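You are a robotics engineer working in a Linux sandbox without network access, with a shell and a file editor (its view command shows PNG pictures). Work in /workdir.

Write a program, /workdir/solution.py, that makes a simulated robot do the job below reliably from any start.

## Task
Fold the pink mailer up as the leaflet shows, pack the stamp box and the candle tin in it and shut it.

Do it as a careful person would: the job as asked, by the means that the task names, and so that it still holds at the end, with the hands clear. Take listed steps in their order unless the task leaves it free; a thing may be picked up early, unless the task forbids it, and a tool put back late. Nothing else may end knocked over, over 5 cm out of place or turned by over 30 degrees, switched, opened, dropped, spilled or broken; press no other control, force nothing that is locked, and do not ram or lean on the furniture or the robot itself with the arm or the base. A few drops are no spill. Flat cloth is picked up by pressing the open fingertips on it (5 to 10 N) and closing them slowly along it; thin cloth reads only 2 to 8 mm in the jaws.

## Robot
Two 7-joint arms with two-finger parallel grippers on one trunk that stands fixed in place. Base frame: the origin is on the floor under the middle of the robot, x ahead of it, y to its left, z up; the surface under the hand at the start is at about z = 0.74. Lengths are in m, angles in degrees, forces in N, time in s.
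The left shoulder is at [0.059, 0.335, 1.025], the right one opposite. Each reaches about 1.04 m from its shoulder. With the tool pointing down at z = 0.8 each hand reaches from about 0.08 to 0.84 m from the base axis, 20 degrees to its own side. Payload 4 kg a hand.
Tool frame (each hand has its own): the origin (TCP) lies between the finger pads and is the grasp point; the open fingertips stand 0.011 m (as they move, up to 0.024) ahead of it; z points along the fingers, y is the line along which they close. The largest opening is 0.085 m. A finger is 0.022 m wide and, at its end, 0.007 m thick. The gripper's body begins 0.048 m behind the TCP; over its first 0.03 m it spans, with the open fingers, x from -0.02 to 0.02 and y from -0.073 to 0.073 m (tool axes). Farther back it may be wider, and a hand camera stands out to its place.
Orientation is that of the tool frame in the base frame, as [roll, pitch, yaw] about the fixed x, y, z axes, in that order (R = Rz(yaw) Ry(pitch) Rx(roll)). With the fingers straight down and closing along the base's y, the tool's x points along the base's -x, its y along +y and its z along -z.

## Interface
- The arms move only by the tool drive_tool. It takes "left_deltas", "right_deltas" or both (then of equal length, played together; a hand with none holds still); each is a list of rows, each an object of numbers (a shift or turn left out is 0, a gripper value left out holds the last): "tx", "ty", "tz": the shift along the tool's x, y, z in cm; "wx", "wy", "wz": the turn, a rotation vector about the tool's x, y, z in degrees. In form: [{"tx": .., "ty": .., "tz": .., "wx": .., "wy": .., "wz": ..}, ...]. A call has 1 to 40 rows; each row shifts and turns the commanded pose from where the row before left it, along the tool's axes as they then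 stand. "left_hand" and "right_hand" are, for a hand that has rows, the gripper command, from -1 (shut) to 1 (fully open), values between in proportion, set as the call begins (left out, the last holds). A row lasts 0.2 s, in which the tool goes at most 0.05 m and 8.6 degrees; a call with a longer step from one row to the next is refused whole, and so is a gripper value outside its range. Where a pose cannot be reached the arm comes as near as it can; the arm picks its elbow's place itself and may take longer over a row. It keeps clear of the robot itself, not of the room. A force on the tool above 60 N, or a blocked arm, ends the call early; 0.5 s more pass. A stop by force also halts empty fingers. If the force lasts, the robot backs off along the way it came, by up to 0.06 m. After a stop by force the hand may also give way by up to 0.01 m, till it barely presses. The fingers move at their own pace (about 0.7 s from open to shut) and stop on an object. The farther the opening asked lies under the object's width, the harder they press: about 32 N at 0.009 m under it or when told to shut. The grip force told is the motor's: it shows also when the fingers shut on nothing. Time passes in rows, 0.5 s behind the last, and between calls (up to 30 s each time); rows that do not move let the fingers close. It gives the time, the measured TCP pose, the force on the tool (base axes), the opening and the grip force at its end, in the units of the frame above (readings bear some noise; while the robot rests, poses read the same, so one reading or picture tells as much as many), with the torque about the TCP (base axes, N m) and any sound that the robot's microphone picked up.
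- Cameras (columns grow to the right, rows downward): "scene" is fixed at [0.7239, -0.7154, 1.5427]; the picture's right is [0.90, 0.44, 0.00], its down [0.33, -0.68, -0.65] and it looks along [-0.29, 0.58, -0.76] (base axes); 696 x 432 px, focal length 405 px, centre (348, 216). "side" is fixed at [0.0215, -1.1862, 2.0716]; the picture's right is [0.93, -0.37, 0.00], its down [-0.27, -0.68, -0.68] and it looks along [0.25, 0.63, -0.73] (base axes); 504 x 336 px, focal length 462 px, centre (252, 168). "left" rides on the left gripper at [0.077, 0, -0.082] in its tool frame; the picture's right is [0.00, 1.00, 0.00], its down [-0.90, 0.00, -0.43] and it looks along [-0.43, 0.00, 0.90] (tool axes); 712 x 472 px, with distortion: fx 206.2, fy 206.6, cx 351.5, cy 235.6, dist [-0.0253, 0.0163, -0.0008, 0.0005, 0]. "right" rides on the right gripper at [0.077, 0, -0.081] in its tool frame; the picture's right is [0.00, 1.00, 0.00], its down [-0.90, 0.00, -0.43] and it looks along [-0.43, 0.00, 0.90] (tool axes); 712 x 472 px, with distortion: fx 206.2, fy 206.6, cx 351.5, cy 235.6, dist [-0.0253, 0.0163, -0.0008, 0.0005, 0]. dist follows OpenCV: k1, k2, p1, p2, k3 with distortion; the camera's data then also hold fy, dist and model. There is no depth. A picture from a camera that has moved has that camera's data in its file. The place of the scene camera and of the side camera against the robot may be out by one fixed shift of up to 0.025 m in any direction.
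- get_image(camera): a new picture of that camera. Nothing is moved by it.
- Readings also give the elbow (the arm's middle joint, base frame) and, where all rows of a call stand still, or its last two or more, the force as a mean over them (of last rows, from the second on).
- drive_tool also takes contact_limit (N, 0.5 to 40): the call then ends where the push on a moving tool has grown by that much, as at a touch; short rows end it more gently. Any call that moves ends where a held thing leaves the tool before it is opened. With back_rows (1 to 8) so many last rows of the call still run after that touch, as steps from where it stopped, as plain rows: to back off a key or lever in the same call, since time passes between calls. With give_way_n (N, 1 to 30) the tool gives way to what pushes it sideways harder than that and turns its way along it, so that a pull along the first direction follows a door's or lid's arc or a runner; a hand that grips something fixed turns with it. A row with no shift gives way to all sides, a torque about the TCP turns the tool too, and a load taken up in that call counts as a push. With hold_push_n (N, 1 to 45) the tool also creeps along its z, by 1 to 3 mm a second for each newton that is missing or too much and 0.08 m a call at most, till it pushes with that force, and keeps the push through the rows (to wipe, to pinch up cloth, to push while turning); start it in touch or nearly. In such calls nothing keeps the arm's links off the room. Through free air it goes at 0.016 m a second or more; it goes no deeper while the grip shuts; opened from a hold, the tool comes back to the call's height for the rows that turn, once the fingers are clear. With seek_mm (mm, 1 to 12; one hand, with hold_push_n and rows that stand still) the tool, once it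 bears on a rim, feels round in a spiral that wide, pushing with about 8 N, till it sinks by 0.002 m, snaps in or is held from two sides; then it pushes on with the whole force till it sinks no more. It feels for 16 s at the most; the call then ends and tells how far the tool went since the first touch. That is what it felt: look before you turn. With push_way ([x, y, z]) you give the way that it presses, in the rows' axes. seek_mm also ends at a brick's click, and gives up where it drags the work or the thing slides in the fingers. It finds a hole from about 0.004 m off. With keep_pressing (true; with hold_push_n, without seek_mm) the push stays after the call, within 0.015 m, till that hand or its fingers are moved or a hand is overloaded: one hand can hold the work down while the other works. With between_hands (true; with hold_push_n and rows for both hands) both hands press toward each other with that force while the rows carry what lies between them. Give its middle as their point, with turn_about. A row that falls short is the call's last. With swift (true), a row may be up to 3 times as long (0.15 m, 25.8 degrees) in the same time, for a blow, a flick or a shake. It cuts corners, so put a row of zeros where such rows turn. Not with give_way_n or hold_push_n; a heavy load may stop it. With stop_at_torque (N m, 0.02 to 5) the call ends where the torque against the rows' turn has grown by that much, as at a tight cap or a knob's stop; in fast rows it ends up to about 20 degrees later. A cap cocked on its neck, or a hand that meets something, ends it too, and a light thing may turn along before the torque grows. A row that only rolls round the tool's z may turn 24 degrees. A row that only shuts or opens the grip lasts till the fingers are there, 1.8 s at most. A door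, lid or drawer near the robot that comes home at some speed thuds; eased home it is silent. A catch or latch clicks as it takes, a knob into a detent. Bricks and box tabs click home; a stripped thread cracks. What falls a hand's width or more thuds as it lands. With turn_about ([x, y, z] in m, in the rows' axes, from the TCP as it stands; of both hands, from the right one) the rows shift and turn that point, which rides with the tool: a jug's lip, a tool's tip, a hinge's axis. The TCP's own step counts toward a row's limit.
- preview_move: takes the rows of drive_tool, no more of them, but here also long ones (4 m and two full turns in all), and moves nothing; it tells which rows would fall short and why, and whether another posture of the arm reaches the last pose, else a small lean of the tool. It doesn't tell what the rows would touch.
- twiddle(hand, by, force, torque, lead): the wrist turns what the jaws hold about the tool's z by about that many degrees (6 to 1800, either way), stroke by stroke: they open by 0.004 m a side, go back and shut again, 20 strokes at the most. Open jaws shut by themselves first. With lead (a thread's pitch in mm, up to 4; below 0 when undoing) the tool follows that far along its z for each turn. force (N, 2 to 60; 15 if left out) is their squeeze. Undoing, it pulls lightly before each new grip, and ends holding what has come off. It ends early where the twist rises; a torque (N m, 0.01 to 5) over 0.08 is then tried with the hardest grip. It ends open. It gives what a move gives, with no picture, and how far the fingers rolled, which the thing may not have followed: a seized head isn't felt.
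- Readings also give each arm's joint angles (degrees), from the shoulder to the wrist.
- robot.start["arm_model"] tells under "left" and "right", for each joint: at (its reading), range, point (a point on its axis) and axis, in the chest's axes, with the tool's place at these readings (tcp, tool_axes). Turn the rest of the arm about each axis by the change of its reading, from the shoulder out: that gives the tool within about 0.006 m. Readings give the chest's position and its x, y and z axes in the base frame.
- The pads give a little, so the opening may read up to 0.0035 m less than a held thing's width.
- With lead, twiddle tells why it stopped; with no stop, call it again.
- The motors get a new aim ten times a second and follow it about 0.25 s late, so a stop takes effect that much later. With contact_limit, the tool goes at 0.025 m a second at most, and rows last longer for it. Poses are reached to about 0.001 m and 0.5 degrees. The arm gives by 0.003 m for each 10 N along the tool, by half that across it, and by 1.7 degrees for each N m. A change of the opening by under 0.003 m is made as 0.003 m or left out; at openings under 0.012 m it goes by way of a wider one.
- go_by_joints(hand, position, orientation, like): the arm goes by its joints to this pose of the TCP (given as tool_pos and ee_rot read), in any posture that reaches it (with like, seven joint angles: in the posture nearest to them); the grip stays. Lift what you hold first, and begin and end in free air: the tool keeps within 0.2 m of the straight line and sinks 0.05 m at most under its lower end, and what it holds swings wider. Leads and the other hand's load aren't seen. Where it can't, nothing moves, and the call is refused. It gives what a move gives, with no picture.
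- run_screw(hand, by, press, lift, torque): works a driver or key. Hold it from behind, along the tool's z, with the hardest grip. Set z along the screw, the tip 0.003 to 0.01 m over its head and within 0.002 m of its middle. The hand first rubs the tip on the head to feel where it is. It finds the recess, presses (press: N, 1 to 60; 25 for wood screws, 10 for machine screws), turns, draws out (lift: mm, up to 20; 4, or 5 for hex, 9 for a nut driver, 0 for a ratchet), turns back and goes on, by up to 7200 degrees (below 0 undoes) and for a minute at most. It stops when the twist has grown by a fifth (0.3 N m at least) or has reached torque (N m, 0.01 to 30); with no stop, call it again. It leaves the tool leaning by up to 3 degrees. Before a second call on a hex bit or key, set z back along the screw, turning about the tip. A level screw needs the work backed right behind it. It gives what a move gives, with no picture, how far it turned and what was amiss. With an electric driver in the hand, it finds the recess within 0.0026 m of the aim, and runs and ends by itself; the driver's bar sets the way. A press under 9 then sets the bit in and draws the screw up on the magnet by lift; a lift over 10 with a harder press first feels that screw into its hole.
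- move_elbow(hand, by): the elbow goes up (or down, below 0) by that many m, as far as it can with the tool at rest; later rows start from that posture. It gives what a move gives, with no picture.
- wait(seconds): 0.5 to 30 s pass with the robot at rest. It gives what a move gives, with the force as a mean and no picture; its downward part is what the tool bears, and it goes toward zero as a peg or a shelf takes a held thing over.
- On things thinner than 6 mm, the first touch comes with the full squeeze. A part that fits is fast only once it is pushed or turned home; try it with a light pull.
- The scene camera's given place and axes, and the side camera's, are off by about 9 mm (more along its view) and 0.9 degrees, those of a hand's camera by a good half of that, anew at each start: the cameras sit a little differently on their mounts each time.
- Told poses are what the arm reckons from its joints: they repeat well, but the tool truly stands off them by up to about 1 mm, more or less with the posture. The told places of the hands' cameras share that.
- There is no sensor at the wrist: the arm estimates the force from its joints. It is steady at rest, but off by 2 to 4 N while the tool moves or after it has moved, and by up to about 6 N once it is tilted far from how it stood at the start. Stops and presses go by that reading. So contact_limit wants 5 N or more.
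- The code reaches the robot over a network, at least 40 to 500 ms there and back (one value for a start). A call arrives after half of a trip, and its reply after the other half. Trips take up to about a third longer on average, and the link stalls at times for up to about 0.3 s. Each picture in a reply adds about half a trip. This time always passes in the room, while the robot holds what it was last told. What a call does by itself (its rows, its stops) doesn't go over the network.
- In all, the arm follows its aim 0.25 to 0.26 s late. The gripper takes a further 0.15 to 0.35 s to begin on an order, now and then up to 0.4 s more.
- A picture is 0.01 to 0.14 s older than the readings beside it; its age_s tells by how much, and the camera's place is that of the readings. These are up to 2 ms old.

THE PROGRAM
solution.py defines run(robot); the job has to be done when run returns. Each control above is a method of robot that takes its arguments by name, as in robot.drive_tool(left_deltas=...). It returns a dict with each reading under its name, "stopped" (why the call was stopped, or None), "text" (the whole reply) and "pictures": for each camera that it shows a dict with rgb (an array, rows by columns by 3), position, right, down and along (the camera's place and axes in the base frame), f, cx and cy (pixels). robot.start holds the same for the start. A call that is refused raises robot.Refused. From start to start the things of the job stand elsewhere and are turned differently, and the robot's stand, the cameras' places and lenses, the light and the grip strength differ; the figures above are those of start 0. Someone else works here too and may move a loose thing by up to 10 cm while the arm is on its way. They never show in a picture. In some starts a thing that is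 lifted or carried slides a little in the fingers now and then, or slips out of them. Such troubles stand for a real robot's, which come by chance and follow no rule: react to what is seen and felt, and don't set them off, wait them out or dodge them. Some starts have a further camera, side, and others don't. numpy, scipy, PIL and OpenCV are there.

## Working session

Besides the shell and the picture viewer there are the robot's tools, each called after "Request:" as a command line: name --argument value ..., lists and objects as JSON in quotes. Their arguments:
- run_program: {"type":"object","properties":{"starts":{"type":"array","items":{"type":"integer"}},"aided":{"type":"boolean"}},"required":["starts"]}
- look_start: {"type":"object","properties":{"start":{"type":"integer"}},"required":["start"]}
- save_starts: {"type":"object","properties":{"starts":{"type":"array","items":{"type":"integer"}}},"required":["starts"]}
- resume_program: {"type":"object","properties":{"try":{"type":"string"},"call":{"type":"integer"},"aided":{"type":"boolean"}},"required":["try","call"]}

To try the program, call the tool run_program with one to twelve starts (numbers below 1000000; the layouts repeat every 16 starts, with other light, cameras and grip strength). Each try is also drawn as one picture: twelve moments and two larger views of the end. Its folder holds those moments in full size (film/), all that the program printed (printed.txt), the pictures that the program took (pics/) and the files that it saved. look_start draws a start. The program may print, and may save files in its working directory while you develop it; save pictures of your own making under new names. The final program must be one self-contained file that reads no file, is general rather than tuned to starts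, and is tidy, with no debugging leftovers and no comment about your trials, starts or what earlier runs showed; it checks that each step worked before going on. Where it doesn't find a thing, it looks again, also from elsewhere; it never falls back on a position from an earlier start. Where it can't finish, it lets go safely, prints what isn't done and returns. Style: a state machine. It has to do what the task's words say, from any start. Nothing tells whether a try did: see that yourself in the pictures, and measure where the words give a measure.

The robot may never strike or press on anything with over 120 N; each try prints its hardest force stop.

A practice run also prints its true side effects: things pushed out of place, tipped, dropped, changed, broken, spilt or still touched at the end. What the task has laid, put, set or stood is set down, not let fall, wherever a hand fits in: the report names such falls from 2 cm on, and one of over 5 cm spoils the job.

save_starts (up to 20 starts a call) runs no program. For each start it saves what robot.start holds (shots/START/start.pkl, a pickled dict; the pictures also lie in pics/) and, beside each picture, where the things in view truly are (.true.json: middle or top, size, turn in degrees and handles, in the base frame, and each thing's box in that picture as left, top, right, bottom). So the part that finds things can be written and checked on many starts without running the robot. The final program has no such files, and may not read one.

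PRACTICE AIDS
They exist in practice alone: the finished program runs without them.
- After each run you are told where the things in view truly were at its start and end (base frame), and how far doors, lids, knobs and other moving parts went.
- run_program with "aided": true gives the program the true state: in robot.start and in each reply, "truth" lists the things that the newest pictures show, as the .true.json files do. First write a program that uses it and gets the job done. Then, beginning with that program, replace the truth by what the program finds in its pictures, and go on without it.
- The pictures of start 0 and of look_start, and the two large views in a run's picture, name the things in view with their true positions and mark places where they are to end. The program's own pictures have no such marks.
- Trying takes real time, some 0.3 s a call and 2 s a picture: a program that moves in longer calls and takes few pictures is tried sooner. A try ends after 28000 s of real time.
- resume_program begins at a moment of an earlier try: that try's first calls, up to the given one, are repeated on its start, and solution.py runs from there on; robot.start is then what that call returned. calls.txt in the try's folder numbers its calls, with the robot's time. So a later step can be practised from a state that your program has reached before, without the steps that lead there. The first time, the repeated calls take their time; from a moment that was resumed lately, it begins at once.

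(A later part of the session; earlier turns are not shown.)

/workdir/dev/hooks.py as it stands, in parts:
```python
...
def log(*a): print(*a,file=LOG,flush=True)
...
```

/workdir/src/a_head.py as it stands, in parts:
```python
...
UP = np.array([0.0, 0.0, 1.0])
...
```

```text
truly, parts that move: pink mailer left inner wall turns from 90 (shut) to 0 (open) degrees: -0 at the start, -0 to 140.4 on the way, 95.7 at the end; pink mailer left wall top turns from 90 (shut) to 0 (open) degrees: -0 at the start, -3.3 to 86.1 on the way, 83.6 at the end; pink mailer left front ear turns from 90 (shut) to 0 (open) degrees: -0 at the start, -32.9 to 155.9 on the way, 89.4 at the end; pink mailer left outer wall turns from 90 (shut) to 0 (open) degrees: -0 at the start, -1 to 90.5 on the way, 89.6 at the end; pink mailer right lid wing turns from 90 (shut) to 0 (open) degrees: 0 at the start, -5 to 154.2 on the way, 91.7 at the end; pink mailer left back ear turns from 90 (shut) to 0 (open) degrees: 0 at the start, -35.4 to 155 on the way, 89.5 at the end; pink mailer tuck flap turns from 90 (shut) to 0 (open) degrees: -0 at the start, -49.6 to 113.4 on the way, 90.4 at the end; pink mailer lid turns from 90 (shut) to 0 (open) degrees: -0 at the start, -1.1 to 89.2 on the way, 89.2 at the end

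start 5: the program ran to its end; ended at 1766 s after 812 calls; force stops 0; side effects: none; picture: runs/044_start5/film.png
truly, at the start (base frame, m): pink mailer middle [0.484, -0.087, 0.741], turned -39.0 degrees; stamp box middle [0.441, -0.312, 0.751], turned 43.0 degrees; pink mailer inside top [0.487, -0.084, 0.743], turned -39.0 degrees; candle tin middle [0.586, 0.303, 0.753], turned -121.0 degrees; pink mailer right front ear middle [0.521, -0.221, 0.741], turned to -0.0 degrees (shut 90.0, open 0.0); pink mailer front wall middle [0.432, -0.152, 0.741], turned to 0.0 degrees (shut 90.0, open 0.0); pink mailer right outer wall middle [0.582, -0.165, 0.741], turned to -0.0 degrees (shut 90.0, open 0.0); pink mailer right wall top middle [0.609, -0.187, 0.741], turned to -0.0 degrees (shut 90.0, open 0.0); pink mailer right inner wall middle [0.636, -0.208, 0.741], turned to -0.0 degrees (shut 90.0, open 0.0); pink mailer left lid wing middle [0.505, 0.107, 0.741], turned to 0.0 degrees (shut 90.0, open 0.0); pink mailer right back ear middle [0.623, -0.094, 0.741], turned to 0.0 degrees (shut 90.0, open 0.0); pink mailer back wall middle [0.536, -0.022, 0.741], turned to -0.0 degrees (shut 90.0, open 0.0); pink mailer left front ear middle [0.345, -0.08, 0.741], turned to -0.0 degrees (shut 90.0, open 0.0); pink mailer tuck flap middle [0.635, 0.102, 0.741], turned to -0.0 degrees (shut 90.0, open 0.0); pink mailer left back ear middle [0.447, 0.047, 0.741], turned to 0.0 degrees (shut 90.0, open 0.0); pink mailer lid middle [0.587, 0.041, 0.741], turned to -0.0 degrees (shut 90.0, open 0.0)
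truly, at the end (base frame, m): pink mailer middle [0.489, -0.005, 0.741], turned -91.0 degrees; stamp box middle [0.493, -0.055, 0.754], turned 178.0 degrees; pink mailer inside top [0.493, -0.005, 0.743], turned -91.0 degrees; candle tin middle [0.495, 0.013, 0.756], turned -121.0 degrees; pink mailer left wall top middle [0.49, 0.085, 0.805], turned to 86.5 degrees (shut 90.0, open 0.0); pink mailer right wall top middle [0.487, -0.096, 0.805], turned to 81.3 degrees (shut 90.0, open 0.0); pink mailer left lid wing middle [0.491, 0.076, 0.78], turned to 92.4 degrees (shut 90.0, open 0.0); pink mailer left outer wall middle [0.49, 0.088, 0.773], turned to 89.6 degrees (shut 90.0, open 0.0); pink mailer right lid wing middle [0.489, -0.087, 0.78], turned to 92.1 degrees (shut 90.0, open 0.0); pink mailer left front ear middle [0.46, 0.085, 0.772], turned to 89.4 degrees (shut 90.0, open 0.0); pink mailer left inner wall middle [0.49, 0.081, 0.774], turned to 92.9 degrees (shut 90.0, open 0.0); pink mailer right outer wall middle [0.487, -0.099, 0.773], turned to 89.6 degrees (shut 90.0, open 0.0); pink mailer right front ear middle [0.458, -0.095, 0.772], turned to 89.5 degrees (shut 90.0, open 0.0); pink mailer right inner wall middle [0.487, -0.092, 0.775], turned to 98.0 degrees (shut 90.0, open 0.0); pink mailer left back ear middle [0.518, 0.084, 0.771], turned to 89.5 degrees (shut 90.0, open 0.0); pink mailer right back ear middle [0.516, -0.096, 0.771], turned to 89.5 degrees (shut 90.0, open 0.0)
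truly, parts that move: pink mailer right front ear turns from 90 (shut) to 0 (open) degrees: -0 at the start, -34.6 to 154.7 on the way, 89.5 at the end; pink mailer front wall turns from 90 (shut) to 0 (open) degrees: 0 at the start, 0 to 150.3 on the way, 89.2 at the end; pink mailer right outer wall turns from 90 (shut) to 0 (open) degrees: -0 at the start, -0 to 90.6 on the way, 89.6 at the end; pink mailer right wall top turns from 90 (shut) to 0 (open) degrees: -0 at the start, -3.3 to 84.4 on the way, 81.3 at the end; pink mailer right inner wall turns from 90 (shut) to 0 (open) degrees: -0 at the start, -0 to 140.2 on the way, 98 at the end; pink mailer left lid wing turns from 90 (shut) to 0 (open) degrees: 0 at the start, 0 to 155.5 on the way, 92.4 at the end; pink mailer right back ear turns from 90 (shut) to 0 (open) degrees: 0 at the start, -30.5 to 155.6 on the way, 89.5 at the end; pink mailer back wall turns from 90 (shut) to 0 (open) degrees: -0 at the start, -0 to 149 on the way, 91.1 at the end

start 6: the program ran to its end; ended at 1570 s after 725 calls; force stops 0; side effects: none; picture: runs/044_start6/film.png
truly, at the start (base frame, m): pink mailer middle [0.52, 0.1, 0.741], turned -161.0 degrees; stamp box middle [0.475, -0.228, 0.751], turned 135.0 degrees; pink mailer inside top [0.521, 0.096, 0.743], turned -161.0 degrees; candle tin middle [0.485, 0.268, 0.753], turned -172.0 degrees; pink mailer front wall middle [0.493, 0.178, 0.741], turned to 0.0 degrees (shut 90.0, open 0.0); pink mailer right lid wing middle [0.475, -0.09, 0.741], turned to 0.0 degrees (shut 90.0, open 0.0); pink mailer right back ear middle [0.441, -0.015, 0.741], turned to 0.0 degrees (shut 90.0, open 0.0); pink mailer left front ear middle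 [0.599, 0.214, 0.741], turned to -0.0 degrees (shut 90.0, open 0.0); pink mailer right front ear middle [0.387, 0.139, 0.741], turned to -0.0 degrees (shut 90.0, open 0.0); pink mailer lid middle [0.575, -0.055, 0.741], turned to -0.0 degrees (shut 90.0, open 0.0); pink mailer tuck flap middle [0.6, -0.129, 0.741], turned to -0.0 degrees (shut 90.0, open 0.0); pink mailer back wall middle [0.548, 0.021, 0.741], turned to -0.0 degrees (shut 90.0, open 0.0); pink mailer right outer wall middle [0.402, 0.058, 0.741], turned to -0.0 degrees (shut 90.0, open 0.0); pink mailer right wall top middle [0.369, 0.047, 0.741], turned to -0.0 degrees (shut 90.0, open 0.0); pink mailer right inner wall middle [0.337, 0.035, 0.741], turned to -0.0 degrees (shut 90.0, open 0.0); pink mailer left outer wall middle [0.638, 0.141, 0.741], turned to -0.0 degrees (shut 90.0, open 0.0)
truly, at the end (base frame, m): pink mailer middle [0.488, -0.008, 0.741], turned -90.0 degrees; stamp box middle [0.492, -0.057, 0.754], turned 179.0 degrees; pink mailer inside top [0.492, -0.008, 0.743], turned -90.0 degrees; candle tin middle [0.496, 0.011, 0.756], turned -171.0 degrees; pink mailer right wall top middle [0.488, -0.098, 0.804], turned to 91.6 degrees (shut 90.0, open 0.0); pink mailer left wall top middle [0.488, 0.083, 0.805], turned to 85.8 degrees (shut 90.0, open 0.0); pink mailer right lid wing middle [0.489, -0.088, 0.78], turned to 93.3 degrees (shut 90.0, open 0.0); pink mailer left lid wing middle [0.489, 0.074, 0.78], turned to 91.5 degrees (shut 90.0, open 0.0); pink mailer right outer wall middle [0.488, -0.101, 0.773], turned to 89.6 degrees (shut 90.0, open 0.0); pink mailer right front ear middle [0.459, -0.098, 0.772], turned to 89.4 degrees (shut 90.0, open 0.0); pink mailer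 left outer wall middle [0.488, 0.086, 0.773], turned to 89.6 degrees (shut 90.0, open 0.0); pink mailer left front ear middle [0.459, 0.083, 0.772], turned to 89.4 degrees (shut 90.0, open 0.0); pink mailer right inner wall middle [0.488, -0.094, 0.774], turned to 87.7 degrees (shut 90.0, open 0.0); pink mailer left inner wall middle [0.488, 0.079, 0.774], turned to 93.5 degrees (shut 90.0, open 0.0); pink mailer right back ear middle [0.516, -0.098, 0.771], turned to 89.5 degrees (shut 90.0, open 0.0); pink mailer left back ear middle [0.516, 0.083, 0.771], turned to 89.5 degrees (shut 90.0, open 0.0)
truly, parts that move: pink mailer front wall turns from 90 (shut) to 0 (open) degrees: 0 at the start, 0 to 150.3 on the way, 89.2 at the end; pink mailer right lid wing turns from 90 (shut) to 0 (open) degrees: 0 at the start, -3.4 to 156.7 on the way, 93.3 at the end; pink mailer right back ear turns from 90 (shut) to 0 (open) degrees: 0 at the start, -29 to 156.1 on the way, 89.5 at the end; pink mailer left front ear turns from 90 (shut) to 0 (open) degrees: -0 at the start, -34.6 to 156.2 on the way, 89.4 at the end; pink mailer right front ear turns from 90 (shut) to 0 (open) degrees: -0 at the start, -34.6 to 155.6 on the way, 89.4 at the end; pink mailer lid turns from 90 (shut) to 0 (open) degrees: -0 at the start, -1.3 to 90.1 on the way, 90.1 at the end; pink mailer tuck flap turns from 90 (shut) to 0 (open) degrees: -0 at the start, -49.2 to 112.6 on the way, 89.5 at the end; pink mailer back wall turns from 90 (shut) to 0 (open) degrees: -0 at the start, -0 to 148.6 on the way, 91.1 at the end

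start 7: the program ran to its end; ended at 1405 s after 691 calls; force stops 0; side effects: none; picture: runs/044_start7/film.png
truly, at the start (base frame, m): pink mailer middle [0.481, 0.04, 0.741], turned -74.0 degrees; stamp box middle [0.653, -0.24, 0.751], turned 98.0 degrees; pink mailer inside top [0.485, 0.042, 0.743], turned -74.0 degrees; candle tin middle [0.374, 0.282, 0.753], turned 38.0 degrees; pink mailer left inner wall middle [0.426, 0.226, 0.741], turned to -0.0 degrees (shut 90.0, open 0.0); pink mailer left wall top middle [0.436, 0.194, 0.741], turned to -0.0 degrees (shut 90.0, open 0.0); pink mailer left back ear middle [0.527, 0.171, 0.741], turned to 0.0 degrees (shut 90.0, open 0.0); pink mailer left outer wall middle [0.446, 0.16, 0.741], turned to -0.0 degrees (shut 90.0, open 0.0); pink mailer left lid wing middle [0.609, 0.187, 0.741], turned to 0.0 degrees (shut 90.0, open 0.0); pink mailer left front ear middle [0.371, 0.126, 0.741], turned to -0.0 degrees (shut 90.0, open 0.0); pink mailer back wall middle [0.56, 0.064, 0.741], turned to -0.0 degrees (shut 90.0, open 0.0); pink mailer lid middle [0.639, 0.087, 0.741], turned to -0.0 degrees (shut 90.0, open 0.0); pink mailer tuck flap middle [0.713, 0.109, 0.741], turned to -0.0 degrees (shut 90.0, open 0.0); pink mailer front wall middle [0.401, 0.017, 0.741], turned to 0.0 degrees (shut 90.0, open 0.0)
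truly, at the end (base frame, m): pink mailer middle [0.485, -0.005, 0.741], turned -90.0 degrees; stamp box middle [0.491, -0.053, 0.754], turned 179.0 degrees; pink mailer inside top [0.489, -0.005, 0.743], turned -90.0 degrees; candle tin middle [0.495, 0.015, 0.756], turned 38.0 degrees; pink mailer left wall top middle [0.486, 0.085, 0.804], turned to 92.1 degrees (shut 90.0, open 0.0); pink mailer right wall top middle [0.485, -0.095, 0.805], turned to 90.2 degrees (shut 90.0, open 0.0); pink mailer left lid wing middle [0.486, 0.077, 0.782], turned to 91.5 degrees (shut 90.0, open 0.0); pink mailer right lid wing middle [0.485, -0.086, 0.782], turned to 92.1 degrees (shut 90.0, open 0.0); pink mailer left outer wall middle [0.486, 0.089, 0.773], turned to 89.6 degrees (shut 90.0, open 0.0); pink mailer left front ear middle [0.456, 0.085, 0.772], turned to 89.4 degrees (shut 90.0, open 0.0); pink mailer right outer wall middle [0.485, -0.098, 0.773], turned to 89.6 degrees (shut 90.0, open 0.0); pink mailer right front ear middle [0.456, -0.095, 0.772], turned to 89.4 degrees (shut 90.0, open 0.0); pink mailer left inner wall middle [0.486, 0.082, 0.774], turned to 87.2 degrees (shut 90.0, open 0.0); pink mailer right inner wall middle [0.485, -0.091, 0.774], turned to 89.1 degrees (shut 90.0, open 0.0); pink mailer left back ear middle [0.514, 0.085, 0.771], turned to 89.5 degrees (shut 90.0, open 0.0); pink mailer right back ear middle [0.513, -0.095, 0.771], turned to 89.5 degrees (shut 90.0, open 0.0)
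truly, parts that move: pink mailer left inner wall turns from 90 (shut) to 0 (open) degrees: -0 at the start, -0 to 139.4 on the way, 87.2 at the end; pink mailer left wall top turns from 90 (shut) to 0 (open) degrees: -0 at the start, -3.4 to 94.9 on the way, 92.1 at the end; pink mailer left back ear turns from 90 (shut) to 0 (open) degrees: 0 at the start, -27.9 to 154.4 on the way, 89.5 at the end; pink mailer left outer wall turns from 90 (shut) to 0 (open) degrees: -0 at the start, -2.3 to 90.5 on the way, 89.6 at the end; pink mailer left lid wing turns from 90 (shut) to 0 (open) degrees: 0 at the start, 0 to 153.7 on the way, 91.5 at the end; pink mailer left front ear turns from 90 (shut) to 0 (open) degrees: -0 at the start, -28.1 to 153.8 on the way, 89.4 at the end; pink mailer back wall turns from 90 (shut) to 0 (open) degrees: -0 at the start, -0 to 148.4 on the way, 91.1 at the end; pink mailer lid turns from 90 (shut) to 0 (open) degrees: -0 at the start, -1.7 to 88.3 on the way, 88.3 at the end

start 8: the program ran to its end; ended at 1576 s after 753 calls; force stops 0; side effects: none; picture: runs/044_start8/film.png
truly, at the start (base frame, m): pink mailer middle [0.417, -0.086, 0.741], turned -106.0 degrees; stamp box middle [0.545, -0.42, 0.751], turned -84.0 degrees; pink mailer inside top [0.421, -0.087, 0.743], turned -106.0 degrees; candle tin middle [0.482, 0.219, 0.753], turned 98.0 degrees; pink mailer left inner wall middle [0.472, 0.1, 0.741], turned to -0.0 degrees (shut 90.0, open 0.0); pink mailer left wall top middle [0.462, 0.067, 0.741], turned to -0.0 degrees (shut 90.0, open 0.0); pink mailer left back ear middle [0.527, -0.001, 0.741], turned to 0.0 degrees (shut 90.0, open 0.0); pink mailer left outer wall middle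 [0.453, 0.034, 0.741], turned to -0.0 degrees (shut 90.0, open 0.0); pink mailer left lid wing middle [0.605, -0.032, 0.741], turned to 0.0 degrees (shut 90.0, open 0.0); pink mailer left front ear middle [0.371, 0.045, 0.741], turned to -0.0 degrees (shut 90.0, open 0.0); pink mailer back wall middle [0.497, -0.11, 0.741], turned to -0.0 degrees (shut 90.0, open 0.0); pink mailer right lid wing middle [0.545, -0.233, 0.741], turned to 0.0 degrees (shut 90.0, open 0.0); pink mailer right inner wall middle [0.363, -0.272, 0.741], turned to -0.0 degrees (shut 90.0, open 0.0); pink mailer lid middle [0.575, -0.133, 0.741], turned to -0.0 degrees (shut 90.0, open 0.0); pink mailer right back ear middle [0.464, -0.217, 0.741], turned to 0.0 degrees (shut 90.0, open 0.0); pink mailer right wall top middle [0.372, -0.24, 0.741], turned to -0.0 degrees (shut 90.0, open 0.0)
truly, at the end (base frame, m): pink mailer middle [0.481, -0.006, 0.741], turned -90.0 degrees; stamp box middle [0.486, -0.055, 0.754], turned -1.0 degrees; pink mailer inside top [0.485, -0.006, 0.743], turned -90.0 degrees; candle tin middle [0.487, 0.013, 0.756], turned 99.0 degrees; pink mailer left wall top middle [0.481, 0.084, 0.805], turned to 89.2 degrees (shut 90.0, open 0.0); pink mailer right wall top middle [0.48, -0.096, 0.804], turned to 91.5 degrees (shut 90.0, open 0.0); pink mailer left lid wing middle [0.482, 0.075, 0.781], turned to 92.4 degrees (shut 90.0, open 0.0); pink mailer right lid wing middle [0.481, -0.088, 0.781], turned to 91.7 degrees (shut 90.0, open 0.0); pink mailer left outer wall middle [0.481, 0.087, 0.773], turned to 89.6 degrees (shut 90.0, open 0.0); pink mailer left front ear middle [0.452, 0.084, 0.772], turned to 89.4 degrees (shut 90.0, open 0.0); pink mailer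 right outer wall middle [0.48, -0.1, 0.773], turned to 89.6 degrees (shut 90.0, open 0.0); pink mailer left inner wall middle [0.481, 0.08, 0.774], turned to 90.1 degrees (shut 90.0, open 0.0); pink mailer right inner wall middle [0.481, -0.093, 0.774], turned to 87.8 degrees (shut 90.0, open 0.0); pink mailer left back ear middle [0.51, 0.084, 0.771], turned to 89.5 degrees (shut 90.0, open 0.0); pink mailer right back ear middle [0.509, -0.097, 0.771], turned to 89.5 degrees (shut 90.0, open 0.0); pink mailer lid middle [0.481, -0.006, 0.805], turned to 88.9 degrees (shut 90.0, open 0.0)
truly, parts that move: pink mailer left inner wall turns from 90 (shut) to 0 (open) degrees: -0 at the start, -0 to 139 on the way, 90.1 at the end; pink mailer left wall top turns from 90 (shut) to 0 (open) degrees: -0 at the start, -3.4 to 91.9 on the way, 89.2 at the end; pink mailer left back ear turns from 90 (shut) to 0 (open) degrees: 0 at the start, -28.7 to 154.7 on the way, 89.5 at the end; pink mailer left outer wall turns from 90 (shut) to 0 (open) degrees: -0 at the start, -1.8 to 90.5 on the way, 89.6 at the end; pink mailer left lid wing turns from 90 (shut) to 0 (open) degrees: 0 at the start, 0 to 155.7 on the way, 92.4 at the end; pink mailer left front ear turns from 90 (shut) to 0 (open) degrees: -0 at the start, -34.1 to 155 on the way, 89.4 at the end; pink mailer back wall turns from 90 (shut) to 0 (open) degrees: -0 at the start, -0 to 148.6 on the way, 91 at the end; pink mailer right lid wing turns from 90 (shut) to 0 (open) degrees: 0 at the start, -2.8 to 154.4 on the way, 91.7 at the end

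start 9: the program ran to its end; ended at 1516 s after 757 calls; force stops 0; side effects: none; picture: runs/044_start9/film.png
truly, at the start (base frame, m): pink mailer middle [0.457, 0.104, 0.741], turned -150.0 degrees; stamp box middle [0.561, -0.268, 0.751], turned -122.0 degrees; pink mailer inside top [0.459, 0.101, 0.743], turned -150.0 degrees; candle tin middle [0.486, 0.485, 0.753], turned -22.0 degrees; pink mailer right lid wing middle [0.45, -0.09, 0.741], turned to 0.0 degrees (shut 90.0, open 0.0); pink mailer right back ear middle [0.401, -0.023, 0.741], turned to 0.0 degrees (shut 90.0, open 0.0); pink mailer lid middle [0.54, -0.037, 0.741], turned to -0.0 degrees (shut 90.0, open 0.0); pink mailer back wall middle [0.499, 0.033, 0.741], turned to -0.0 degrees (shut 90.0, open 0.0); pink mailer tuck flap middle [0.58, -0.104, 0.741], turned to -0.0 degrees (shut 90.0, open 0.0); pink mailer right outer wall middle [0.349, 0.041, 0.741], turned to -0.0 degrees (shut 90.0, open 0.0); pink mailer right wall top middle [0.319, 0.024, 0.741], turned to -0.0 degrees (shut 90.0, open 0.0); pink mailer right inner wall middle [0.29, 0.006, 0.741], turned to -0.0 degrees (shut 90.0, open 0.0); pink mailer left lid wing middle [0.631, 0.016, 0.741], turned to 0.0 degrees (shut 90.0, open 0.0); pink mailer left back ear middle [0.595, 0.091, 0.741], turned to 0.0 degrees (shut 90.0, open 0.0); pink mailer right front ear middle [0.319, 0.118, 0.741], turned to -0.0 degrees (shut 90.0, open 0.0); pink mailer front wall middle [0.415, 0.176, 0.741], turned to 0.0 degrees (shut 90.0, open 0.0)
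truly, at the end (base frame, m): pink mailer middle [0.485, -0.008, 0.741], turned -89.0 degrees; stamp box middle [0.492, -0.057, 0.754], turned 1.0 degrees; pink mailer inside top [0.489, -0.008, 0.743], turned -89.0 degrees; pink mailer left wall top middle [0.483, 0.082, 0.805], turned to 84.0 degrees (shut 90.0, open 0.0); pink mailer right wall top middle [0.488, -0.099, 0.805], turned to 85.1 degrees (shut 90.0, open 0.0); pink mailer left lid wing middle [0.484, 0.073, 0.781], turned to 92.0 degrees (shut 90.0, open 0.0); pink mailer right lid wing middle [0.488, -0.09, 0.781], turned to 90.9 degrees (shut 90.0, open 0.0); pink mailer left outer wall middle [0.483, 0.085, 0.773], turned to 89.6 degrees (shut 90.0, open 0.0); pink mailer right outer wall middle [0.488, -0.102, 0.773], turned to 89.6 degrees (shut 90.0, open 0.0); pink mailer left front ear middle [0.454, 0.081, 0.772], turned to 89.4 degrees (shut 90.0, open 0.0); pink mailer right front ear middle [0.458, -0.099, 0.772], turned to 89.6 degrees (shut 90.0, open 0.0); pink mailer left inner wall middle [0.483, 0.078, 0.775], turned to 95.3 degrees (shut 90.0, open 0.0); pink mailer right inner wall middle [0.487, -0.095, 0.774], turned to 94.2 degrees (shut 90.0, open 0.0); pink mailer left back ear middle [0.512, 0.082, 0.771], turned to 89.5 degrees (shut 90.0, open 0.0); pink mailer right back ear middle [0.516, -0.098, 0.771], turned to 89.6 degrees (shut 90.0, open 0.0); pink mailer lid middle [0.486, -0.008, 0.804], turned to 89.9 degrees (shut 90.0, open 0.0)
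truly, parts that move: pink mailer right lid wing turns from 90 (shut) to 0 (open) degrees: 0 at the start, -4.7 to 153.7 on the way, 90.9 at the end; pink mailer right back ear turns from 90 (shut) to 0 (open) degrees: 0 at the start, -31.1 to 156 on the way, 89.6 at the end; pink mailer lid turns from 90 (shut) to 0 (open) degrees: -0 at the start, -1.4 to 89.9 on the way, 89.9 at the end; pink mailer back wall turns from 90 (shut) to 0 (open) degrees: -0 at the start, -0 to 149.2 on the way, 91 at the end; pink mailer tuck flap turns from 90 (shut) to 0 (open) degrees: -0 at the start, -49.7 to 114.2 on the way, 89.7 at the end; pink mailer right outer wall turns from 90 (shut) to 0 (open) degrees: -0 at the start, -0 to 90.5 on the way, 89.6 at the end; pink mailer right wall top turns from 90 (shut) to 0 (open) degrees: -0 at the start, -3.5 to 88 on the way, 85.1 at the end; pink mailer right inner wall turns from 90 (shut) to 0 (open) degrees: -0 at the start, -0.1 to 140.1 on the way, 94.2 at the end

start 10: the program ran to its end; ended at 131 s after 46 calls; force stops 0; side effects: none; picture: runs/044_start10/film.png
truly, at the start (base frame, m): pink mailer middle [0.396, 0.057, 0.741], turned -50.0 degrees; stamp box middle [0.273, -0.226, 0.751], turned -96.0 degrees; pink mailer inside top [0.4, 0.06, 0.743], turned -50.0 degrees; candle tin middle [0.365, 0.284, 0.753], turned 39.0 degrees; pink mailer right inner wall middle [0.521, -0.091, 0.741], turned to -0.0 degrees (shut 90.0, open 0.0); pink mailer right wall top middle [0.499, -0.065, 0.741], turned to -0.0 degrees (shut 90.0, open 0.0); pink mailer right outer wall middle [0.477, -0.039, 0.741], turned to -0.0 degrees (shut 90.0, open 0.0); pink mailer right front ear middle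 [0.406, -0.081, 0.741], turned to -0.0 degrees (shut 90.0, open 0.0); pink mailer right back ear middle [0.531, 0.023, 0.741], turned to 0.0 degrees (shut 90.0, open 0.0); pink mailer left lid wing middle [0.455, 0.243, 0.741], turned to 0.0 degrees (shut 90.0, open 0.0); pink mailer tuck flap middle [0.583, 0.212, 0.741], turned to -0.0 degrees (shut 90.0, open 0.0); pink mailer right lid wing middle [0.59, 0.082, 0.741], turned to 0.0 degrees (shut 90.0, open 0.0); pink mailer front wall middle [0.333, 0.004, 0.741], turned to 0.0 degrees (shut 90.0, open 0.0); pink mailer lid middle [0.523, 0.163, 0.741], turned to -0.0 degrees (shut 90.0, open 0.0); pink mailer left back ear middle [0.387, 0.196, 0.741], turned to 0.0 degrees (shut 90.0, open 0.0); pink mailer back wall middle [0.46, 0.111, 0.741], turned to -0.0 degrees (shut 90.0, open 0.0)
truly, at the end (base frame, m): pink mailer middle [0.396, 0.057, 0.741], turned -50.0 degrees; stamp box middle [0.273, -0.226, 0.751], turned -96.0 degrees; pink mailer inside top [0.4, 0.06, 0.743], turned -50.0 degrees; candle tin middle [0.365, 0.284, 0.753], turned 39.0 degrees; pink mailer lid middle [0.523, 0.163, 0.741], turned to -0.0 degrees (shut 90.0, open 0.0); pink mailer right inner wall middle [0.521, -0.091, 0.741], turned to -0.0 degrees (shut 90.0, open 0.0); pink mailer right lid wing middle [0.59, 0.082, 0.741], turned to 0.0 degrees (shut 90.0, open 0.0); pink mailer right wall top middle [0.499, -0.065, 0.741], turned to -0.0 degrees (shut 90.0, open 0.0); pink mailer tuck flap middle [0.583, 0.212, 0.741], turned to -0.0 degrees (shut 90.0, open 0.0); pink mailer back wall middle [0.46, 0.111, 0.741], turned to -0.0 degrees (shut 90.0, open 0.0); leaflet middle [0.778, 0.135, 0.873], turned -85.0 degrees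; pink mailer right back ear middle [0.531, 0.023, 0.741], turned to 0.0 degrees (shut 90.0, open 0.0); pink mailer right outer wall middle [0.477, -0.039, 0.741], turned to -0.0 degrees (shut 90.0, open 0.0); pink mailer left lid wing middle [0.455, 0.243, 0.741], turned to 0.0 degrees (shut 90.0, open 0.0); pink mailer right front ear middle [0.406, -0.081, 0.741], turned to -0.0 degrees (shut 90.0, open 0.0); pink mailer left back ear middle [0.387, 0.196, 0.741], turned to 0.0 degrees (shut 90.0, open 0.0)
truly, parts that move: pink mailer right inner wall turns from 90 (shut) to 0 (open) degrees: -0 at the start, -0 to -0 on the way, -0 at the end; pink mailer right wall top turns from 90 (shut) to 0 (open) degrees: -0 at the start, -0 to -0 on the way, -0 at the end; pink mailer right outer wall turns from 90 (shut) to 0 (open) degrees: -0 at the start, -0 to -0 on the way, -0 at the end; pink mailer right front ear turns from 90 (shut) to 0 (open) degrees: -0 at the start, -0 to -0 on the way, -0 at the end; pink mailer right back ear turns from 90 (shut) to 0 (open) degrees: 0 at the start, 0 to 0 on the way, 0 at the end; pink mailer left lid wing turns from 90 (shut) to 0 (open) degrees: 0 at the start, 0 to 0 on the way, 0 at the end; pink mailer tuck flap turns from 90 (shut) to 0 (open) degrees: -0 at the start, -0 to -0 on the way, -0 at the end; pink mailer right lid wing turns from 90 (shut) to 0 (open) degrees: 0 at the start, 0 to 0 on the way, 0 at the end

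start 11: the program ran to its end; ended at 1496 s after 713 calls; force stops 0; side effects: none; picture: runs/044_start11/film.png
truly, at the start (base frame, m): pink mailer middle [0.501, -0.019, 0.741], turned -167.0 degrees; stamp box middle [0.452, -0.334, 0.751], turned 78.0 degrees; pink mailer inside top [0.502, -0.023, 0.743], turned -167.0 degrees; candle tin middle [0.435, 0.338, 0.753], turned -166.0 degrees; pink mailer right lid wing middle [0.436, -0.203, 0.741], turned to 0.0 degrees (shut 90.0, open 0.0); pink mailer tuck flap middle [0.556, -0.255, 0.741], turned to -0.0 degrees (shut 90.0, open 0.0); pink mailer lid middle [0.538, -0.179, 0.741], turned to -0.0 degrees (shut 90.0, open 0.0); pink mailer back wall middle [0.52, -0.1, 0.741], turned to -0.0 degrees (shut 90.0, open 0.0); pink mailer right back ear middle [0.41, -0.124, 0.741], turned to 0.0 degrees (shut 90.0, open 0.0); pink mailer left lid wing middle [0.64, -0.155, 0.741], turned to 0.0 degrees (shut 90.0, open 0.0); pink mailer left back ear middle [0.629, -0.073, 0.741], turned to 0.0 degrees (shut 90.0, open 0.0); pink mailer front wall middle [0.482, 0.062, 0.741], turned to 0.0 degrees (shut 90.0, open 0.0); pink mailer right outer wall middle [0.379, -0.047, 0.741], turned to -0.0 degrees (shut 90.0, open 0.0); pink mailer left front ear middle [0.592, 0.086, 0.741], turned to -0.0 degrees (shut 90.0, open 0.0); pink mailer right wall top middle [0.345, -0.055, 0.741], turned to -0.0 degrees (shut 90.0, open 0.0); pink mailer right inner wall middle [0.312, -0.063, 0.741], turned to -0.0 degrees (shut 90.0, open 0.0)
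truly, at the end (base frame, m): pink mailer middle [0.483, -0.005, 0.741], turned -90.0 degrees; stamp box middle [0.488, -0.053, 0.754], turned 178.0 degrees; pink mailer inside top [0.487, -0.005, 0.743], turned -90.0 degrees; candle tin middle [0.49, 0.015, 0.756], turned -166.0 degrees; pink mailer right wall top middle [0.483, -0.095, 0.805], turned to 90.4 degrees (shut 90.0, open 0.0); pink mailer left wall top middle [0.484, 0.086, 0.805], turned to 87.5 degrees (shut 90.0, open 0.0); pink mailer right lid wing middle [0.483, -0.085, 0.781], turned to 94.8 degrees (shut 90.0, open 0.0); pink mailer left lid wing middle [0.485, 0.077, 0.781], turned to 91.6 degrees (shut 90.0, open 0.0); pink mailer right outer wall middle [0.483, -0.098, 0.773], turned to 89.6 degrees (shut 90.0, open 0.0); pink mailer right front ear middle [0.453, -0.094, 0.772], turned to 89.4 degrees (shut 90.0, open 0.0); pink mailer left outer wall middle [0.484, 0.089, 0.773], turned to 89.6 degrees (shut 90.0, open 0.0); pink mailer left front ear middle [0.455, 0.086, 0.772], turned to 89.4 degrees (shut 90.0, open 0.0); pink mailer right inner wall middle [0.483, -0.091, 0.774], turned to 88.9 degrees (shut 90.0, open 0.0); pink mailer left inner wall middle [0.484, 0.082, 0.774], turned to 91.8 degrees (shut 90.0, open 0.0); pink mailer right back ear middle [0.511, -0.095, 0.771], turned to 89.5 degrees (shut 90.0, open 0.0); pink mailer left back ear middle [0.512, 0.085, 0.771], turned to 89.5 degrees (shut 90.0, open 0.0)
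truly, parts that move: pink mailer right lid wing turns from 90 (shut) to 0 (open) degrees: 0 at the start, -3.4 to 159.3 on the way, 94.8 at the end; pink mailer tuck flap turns from 90 (shut) to 0 (open) degrees: -0 at the start, -49.2 to 113.7 on the way, 90.1 at the end; pink mailer lid turns from 90 (shut) to 0 (open) degrees: -0 at the start, -1 to 89.5 on the way, 89.5 at the end; pink mailer back wall turns from 90 (shut) to 0 (open) degrees: -0 at the start, -0 to 149 on the way, 91.1 at the end; pink mailer right back ear turns from 90 (shut) to 0 (open) degrees: 0 at the start, -30.3 to 156.2 on the way, 89.5 at the end; pink mailer left lid wing turns from 90 (shut) to 0 (open) degrees: 0 at the start, 0 to 154.1 on the way, 91.6 at the end; pink mailer left back ear turns from 90 (shut) to 0 (open) degrees: 0 at the start, -30.3 to 155 on the way, 89.5 at the end; pink mailer front wall turns from 90 (shut) to 0 (open) degrees: 0 at the start, 0 to 149.2 on the way, 89.2 at the end
```

```bash
cd /workdir; cat > dev/s <<'E'
#!/bin/bash
# dev/s RUN : only what went wrong
for d in /workdir/runs/$1_start*; do echo "== $(basename $d): $(grep -m1 table $d/log.txt | cut -c4-70)"; awk '/STATE/{st=$0; next} /TROUBLE|NOT REACHED|FAILED|Traceback|Error/{if(st!="")print st; st=""; if($0~/NOT REACHED/)print prev; print} /GAVE UP|ALL DONE/{print} {prev=$0}' $d/log.txt | sed 's/^ *//; s/ look / /; s/STATE //' | cut -c1-${2:-190}; done
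E
chmod +x dev/s; dev/s 044
```

```text
== 044_start0: table 352.0 792.0 739.8100408179652 at 540,-42,-126.2 err -1,-1,-0.
[215] 383s 7 lift the flap
[278] 6 (1431, 1496) at 403,-37,-90.3 err -0,-0,-0.3 F=37/37 li=36/36 ri=33/35
NOT REACHED
[278] 488s 7 lift the flap
[322] 6 (1421, 1479) at 401,-32,-90.0 err -1,-0,0.0 F=37/37 li=36/36 ri=32/35
NOT REACHED
GAVE UP
== 044_start10: table None None 738.0352653685823 at 397,57,-50.1 err 1,-0,-0.1
[0] 0s 0 find the things
[23] item FAILED stamp box 500,0 in box [110.  43.] err 227,226,-84 z751 tilt0
[23] TROUBLE the stamp box was not found
[23] TROUBLE the stamp box was not found
NOT REACHED
[23] 59s 0 find the things
[46] item FAILED stamp box 500,0 in box [110.  43.] err 227,226,-84 z751 tilt0
[46] TROUBLE the stamp box was not found
[46] TROUBLE the stamp box was not found
NOT REACHED
GAVE UP
== 044_start11: table 304.0 760.0 739.3111114662456 at 501,-18,-166.7 err 0,1,0.3
[23] 61s 1 put the stamp box aside
[25] item FAILED stamp box 453,-333 in box [119. 295.] err 1,1,1 z751 tilt0
ALL DONE 1495.4 at 485,-4,-90.4 err 2,1,-0.4 F=89 B=89 Lid=132 T=92 lfe=90/89 rfe=90/89 lbe=90/90 rbe=90/90 lo=90/90 ro=90/90 lt=90/88 rt=90/90 li=90/92 ri=90/89 lw=91/92 rw=94/95
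== 044_start2: table 252.0 748.0 740.0423390165482 at 429,61,-34.5 err 1,1,0.5
[39] 93s 2 put the candle tin aside
[53] TROUBLE the left hand fell short of its pose
ALL DONE 1466.8 at 491,-3,-89.7 err 1,1,0.3 F=88 B=90 Lid=132 T=92 lfe=90/89 rfe=90/90 lbe=90/90 rbe=90/90 lo=90/90 ro=90/90 lt=90/92 rt=90/91 li=90/87 ri=90/88 lw=91/91 rw=92/92
== 044_start3: table 252.0 712.0 738.6476962548614 at 402,23,-129.7 err 1,1,0.3
ALL DONE 1506.2 at 486,-6,-88.6 err 1,0,0.4 F=89 B=89 Lid=133 T=92 lfe=90/89 rfe=90/90 lbe=90/90 rbe=90/90 lo=90/90 ro=90/90 lt=90/84 rt=90/86 li=90/96 ri=90/94 lw=91/92 rw=91/92
== 044_start5: table 304.0 776.0 738.6301972759984 at 484,-88,-38.6 err 0,-1,0.4
[23] 63s 1 put the stamp box aside
[25] item FAILED stamp box 441,-313 in box [ 107. -203.] err -0,-1,-0 z751 tilt0
[50] item FAILED stamp box 442,-420 in box [ 174. -286.] err 1,0,-0 z751 tilt0
[123] 264s 4 lift the front wall
[167] 6 (1537, 1599) at 464,-1,-88.3 err -0,-0,-0.3
NOT REACHED
[267] 537s 7 lift the flap
[334] 6 (1437, 1493) at 405,-38,-90.5 err -0,-1,-0.5 F=44/44 T=9 li=34/36 ri=35/36
NOT REACHED
[636] 1364s 20 pack the stamp box
[648] item FAILED stamp box 441,-421 in box [420. -43.] err 0,-1,-1 z751 tilt0
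ALL DONE 1765.2 at 489,-6,-90.8 err 0,-1,0.2 F=89 B=90 Lid=133 T=92 lfe=90/89 rfe=90/90 lbe=90/90 rbe=90/90 lo=90/90 ro=90/90 lt=90/86 rt=90/81! li=90/93 ri=90/98 lw=92/92 rw=92/92
== 044_start6: table 300.0 804.0 738.5192316998696 at 520,100,-160.6 err -0,-0,0.4
ALL DONE 1569.1 at 488,-8,-90.0 err 0,0,-0.0 F=89 B=89 Lid=133 T=92 lfe=90/89 rfe=90/89 lbe=90/90 rbe=90/90 lo=90/90 ro=90/90 lt=90/86 rt=90/92 li=90/94 ri=90/88 lw=91/92 rw=92/93
== 044_start7: table 304.0 764.0 739.4023647709428 at 481,40,-73.8 err 0,0,0.2
ALL DONE 1404.3 at 486,-5,-90.5 err 1,0,-0.5 F=87 B=89 Lid=132 T=92 lfe=90/89 rfe=90/89 lbe=90/90 rbe=90/90 lo=90/90 ro=90/90 lt=90/92 rt=90/90 li=90/87 ri=90/89 lw=91/92 rw=91/92
== 044_start8: table 304.0 716.0 739.1069415493337 at 418,-86,-106.3 err 1,-0,-0.3
[92] 183s 4 lift the front wall
[134] 6 (1511, 1557) at 425,1,-90.2 err -0,1,-0.2
NOT REACHED
[233] 442s 7 lift the flap
[295] 6 (1403, 1453) at 357,-36,-90.2 err -0,-0,-0.2 F=44/44 li=35/35 ri=33/34
NOT REACHED
ALL DONE 1575.9 at 482,-7,-90.4 err 1,-1,-0.4 F=89 B=89 Lid=128 T=92 lfe=90/89 rfe=90/89 lbe=90/90 rbe=90/90 lo=90/90 ro=90/90 lt=90/89 rt=90/92 li=90/90 ri=90/88 lw=143/92! rw=91/92
== 044_start9: table 304.0 804.0 738.5626035794185 at 457,104,-149.4 err 0,0,0.6
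[23] 49s 1 put the stamp box aside
[25] item FAILED stamp box 562,-268 in box [ 99. 373.] err 1,0,-0 z751 tilt0
[50] item FAILED stamp box 563,-421 in box [176. 506.] err 0,0,1 z751 tilt0
[105] 218s 4 lift the front wall
[152] 6 (1521, 1576) at 460,1,-90.6 err 0,0,0.4
NOT REACHED
[578] 1148s 20 pack the stamp box
[590] item FAILED stamp box 563,-420 in box [422.  66.] err 0,1,-0 z751 tilt0
ALL DONE 1516.2 at 486,-8,-88.7 err 1,-0,0.3 F=89 B=89 Lid=132 T=92 lfe=90/89 rfe=90/90 lbe=90/90 rbe=90/90 lo=90/90 ro=90/90 lt=90/84 rt=90/85 li=90/95 ri=90/94 lw=91/92 rw=93/91
```

```bash
cd /workdir; for s in 5 8 9 3 7; do echo "== $s"; grep "lift_edge" runs/044_start$s/trace.txt | grep -v "jump\|home" | head -10 | tail -8 | sed 's/\[ */[/g; s/  */ /g; s/stopped in row.*/(contact)/; s/ w0.0//; s/lift_[a-z_>]*//; s/j\[[^]]*\]//' | cut -c1-110; done
```

```text
== 5
[138] 302s  r:[-21 -132 1] F[0 0 -1]  | | [-1 0] -0 (contact)
[139] 303s  r:[-23 -126 1] F[0 -6 2]  | | [-1 0] 1 
[140] 304s  r:[-23 -126 1] F[1 -17 4]  | | [-1 0] 1 
[141] 307s  r:[-23 -125 7] F[0 -15 -1]  | F=6 | [-1 0] 1 
[142] 310s  r:[-22 -123 20] F[-3 -15 -1]  | F=17 | [-1 0] 1 
[143] 312s  r:[-20 -97 31] F[-1 -1 -1]  | F=2 | [-1 0] 1 
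[144] 315s  r:[-22 -70 49] F[1 -1 0]  | F=2 | [-1 0] 1 
[145] 318s  r:[-22 -131 101] F[0 -1 -1]  | F=2 | [-1 0] 1 
== 8
[106] 219s  r:[-22 -133 1] F[2 0 2]  | | [1 -1] 0 (contact)
[107] 220s  r:[-23 -126 1] F[1 -6 3]  | | [1 -1] 0 
[108] 221s  r:[-23 -126 1] F[3 -16 5]  | | [1 -1] 0 
[109] 224s  r:[-22 -126 7] F[-1 -17 -1]  | F=6 | [1 -1] 0 
[110] 226s  r:[-22 -123 18] F[-1 -16 -1]  | F=16 | [1 -1] 0 
[111] 229s  r:[-21 -75 31] F[1 0 0]  | | [1 -1] 0 
[112] 233s  r:[-22 -70 48] F[0 -1 0]  | | [1 -1] 0 
[113] 236s  r:[-22 -131 100] F[2 -1 0]  | | [1 -1] 0 
== 9
[124] 260s  r:[-22 -133 2] F[1 -2 -1]  | | [0 0] -0 (contact)
[125] 261s  r:[-22 -126 2] F[1 -6 4]  | | [0 0] -0 
[126] 262s  r:[-22 -126 2] F[0 -17 7]  | | [0 0] -0 
[127] 265s  r:[-22 -125 8] F[-1 -17 0]  | F=6 | [0 0] -0 
[128] 268s  r:[-21 -113 21] F[-1 -1 -1]  | | [0 0] -0 
[129] 271s  r:[-23 -57 29] F[0 -1 0]  | | [0 0] -0 
[130] 275s  r:[-21 -71 49] F[0 -1 0]  | | [0 0] -0 
[131] 278s  r:[-23 -131 99] F[1 -2 0]  | | [0 0] -0 
== 3
[106] 240s  r:[-21 -132 1] F[2 0 0]  | | [1 -1] -0 (contact)
[107] 241s  r:[-21 -126 1] F[3 -5 3]  | | [1 -1] -0 
[108] 242s  r:[-21 -126 1] F[4 -16 6]  | | [1 -1] -0 
[109] 245s  r:[-22 -126 7] F[3 -16 -1]  | F=5 | [1 -1] -0 
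[110] 248s  r:[-22 -123 19] F[3 -14 -2]  | F=16 | [1 -1] -0 
[111] 250s  r:[-22 -119 29] F[4 -15 2]  | F=27 | [1 -1] -0 
[112] 253s  r:[-22 -56 64] F[8 -1 28]  | F=96 | [1 -1] -0 
[113] 256s  r:[-22 -134 87] F[-1 0 0]  | F=36 | [1 -1] -0 
== 7
[126] 243s  r:[-21 -133 1] F[1 0 1]  | | [0 -1] -0 (contact)
[127] 244s  r:[-22 -126 1] F[1 -4 4]  | | [0 -1] -0 
[128] 246s  r:[-22 -126 1] F[3 -16 7]  | | [0 -1] -0 
[129] 248s  r:[-22 -125 6] F[-1 -16 0]  | F=5 | [0 -1] -0 
[130] 251s  r:[-22 -122 19] F[-1 -16 0]  | F=18 | [0 -1] -0 
[131] 253s  r:[-22 -118 30] F[-1 -14 5]  | F=28 | [0 -1] -0 
[132] 256s  r:[-23 -56 64] F[4 0 25]  | F=97 | [0 -1] -0 
[133] 259s  r:[-21 -133 86] F[-1 0 -1]  | F=35 | [0 -1] -0 
```

```bash
cd /workdir; for s in 0 5 8 3 7; do echo "== $s"; grep "lift_flap>lift_edge\|lift_edge>touch" runs/044_start$s/trace.txt | grep -v "jump\|home" | awk -F'[][]' '{ if ($0 ~ /r:\[ *(9|10|11|12|8|7) /) print}' | sed 's/\[ */[/g; s/  */ /g; s/stopped in row.*/(contact)/; s/ w0.0//; s/lift_[a-z_>]*//; s/j\[[^]]*\]//; s/F=[0-9]*//; s/[lr]i=[0-9]*//g' | grep -v " 8[01]\] F\| 7\] F\[.*\[0 0\]" | cut -c1-90 | head -20; done
```

```text
== 0
[249] 437s  r:[9 289 0] F[1 3 2]  |  | [0 0] 1 (contact)
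[250] 438s  r:[10 283 1] F[0 7 0]  |  | [0 0] 1 
[252] 441s  r:[10 282 8] F[-2 15 -2]  |  T=8 | [0 0] -0 
[253] 444s  r:[11 273 12] F[0 3 -3]  |  | [0 0] -0 
[254] 447s  r:[10 221 25] F[2 0 -2]  |  | [0 0] -0 
[255] 451s  r:[10 233 42] F[0 3 -1]  |  | [0 0] -0 
[293] 522s  r:[10 289 0] F[1 0 1]  |  | [0 1] 0 (contact)
[294] 523s  r:[10 282 1] F[0 6 0]  |  | [0 1] 0 
[296] 526s  r:[10 282 8] F[-3 16 1]  |  T=8 | [0 1] 0 
[297] 529s  r:[10 280 15] F[-1 15 -2]  |  T=15 | [0 1] 0 
[298] 532s  r:[10 248 23] F[0 1 -1]  |  | [0 1] 0 
[299] 534s  r:[10 232 41] F[0 2 -1]  |  | [0 1] 0 
== 5
[305] 600s  r:[11 289 1] F[1 -2 2]  |  | [0 0] -0 (contact)
[306] 601s  r:[10 282 1] F[-1 3 0]  |  | [0 0] -0 
[308] 605s  r:[9 281 9] F[-4 16 -1]  |  T=7 | [0 0] -0 
[309] 608s  r:[10 279 18] F[-4 15 -2]  |  T=17 | [0 0] -0 
[310] 610s  r:[10 276 28] F[-1 14 3]  |  T=27 | [0 0] -0 
[311] 613s  r:[11 221 38] F[-1 -1 -1]  |  T=8 | [0 0] -0 
[348] 683s  r:[10 288 1] F[0 -1 1]  |  T=8 | [-1 0] -0 (contact)
[349] 684s  r:[10 282 1] F[0 2 0]  |  T=8 | [-1 0] -0 
[351] 688s  r:[10 280 11] F[-4 14 2]  |  T=17 | [-1 0] -0 
[352] 690s  r:[10 277 18] F[-1 16 2]  |  T=25 | [-1 0] -0 
[353] 693s  r:[10 272 27] F[-1 14 5]  |  T=35 | [-1 0] -0 
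[354] 696s  r:[11 223 37] F[1 4 2]  |  T=96 | [-1 0] -0 
== 8
[266] 494s  r:[10 288 0] F[2 0 2]  |  | [1 0] 1 (contact)
[267] 495s  r:[10 282 0] F[0 4 0]  |  | [1 0] 1 
[269] 498s  r:[10 280 9] F[-2 15 -1]  |  T=9 | [0 0] 1 
[270] 501s  r:[10 279 16] F[-2 15 -1]  |  T=16 | [0 -1] -0 
[271] 503s  r:[10 228 22] F[2 0 1]  |  | [0 -1] -0 
[272] 507s  r:[10 231 42] F[2 -1 1]  |  | [0 -1] -0 
[309] 573s  r:[10 289 0] F[2 -1 1]  |  | [0 0] 0 (contact)
[310] 574s  r:[9 282 1] F[1 3 -1]  |  T=2 | [0 0] 0 
[312] 578s  r:[10 281 8] F[-2 15 0]  |  T=9 | [0 0] 0 
[313] 581s  r:[10 279 16] F[-3 15 0]  |  T=17 | [0 0] 0 
[314] 583s  r:[10 275 26] F[-2 14 3]  |  T=28 | [0 0] 0 
[315] 586s  r:[11 224 38] F[1 4 1]  |  T=94 | [0 0] 0 
== 3
[226] 450s  r:[10 288 1] F[1 -1 2]  |  | [1 0] -0 (contact)
[227] 451s  r:[10 282 1] F[0 4 0]  |  | [1 0] -0 
[229] 455s  r:[10 281 9] F[-1 14 -2]  |  T=8 | [1 0] -0 
[230] 457s  r:[10 280 17] F[0 15 -2]  |  T=17 | [1 0] -0 
[231] 460s  r:[10 276 27] F[0 15 1]  |  T=27 | [1 0] -0 
[232] 462s  r:[10 223 39] F[-1 3 0]  |  T=96 | [1 0] -0 
== 7
[250] 447s  r:[10 289 1] F[-2 1 3]  |  | [0 0] 1 (contact)
[251] 448s  r:[11 283 1] F[0 4 2]  |  | [0 0] 1 
[253] 451s  r:[10 282 9] F[-1 15 1]  |  T=8 | [0 0] 1 
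[254] 453s  r:[10 280 17] F[-1 16 2]  |  T=16 | [0 0] 1 
[255] 456s  r:[10 276 27] F[-3 15 4]  |  T=28 | [0 0] 1 
[256] 458s  r:[9 224 38] F[1 6 0]  |  T=94 | [0 0] 1 
```

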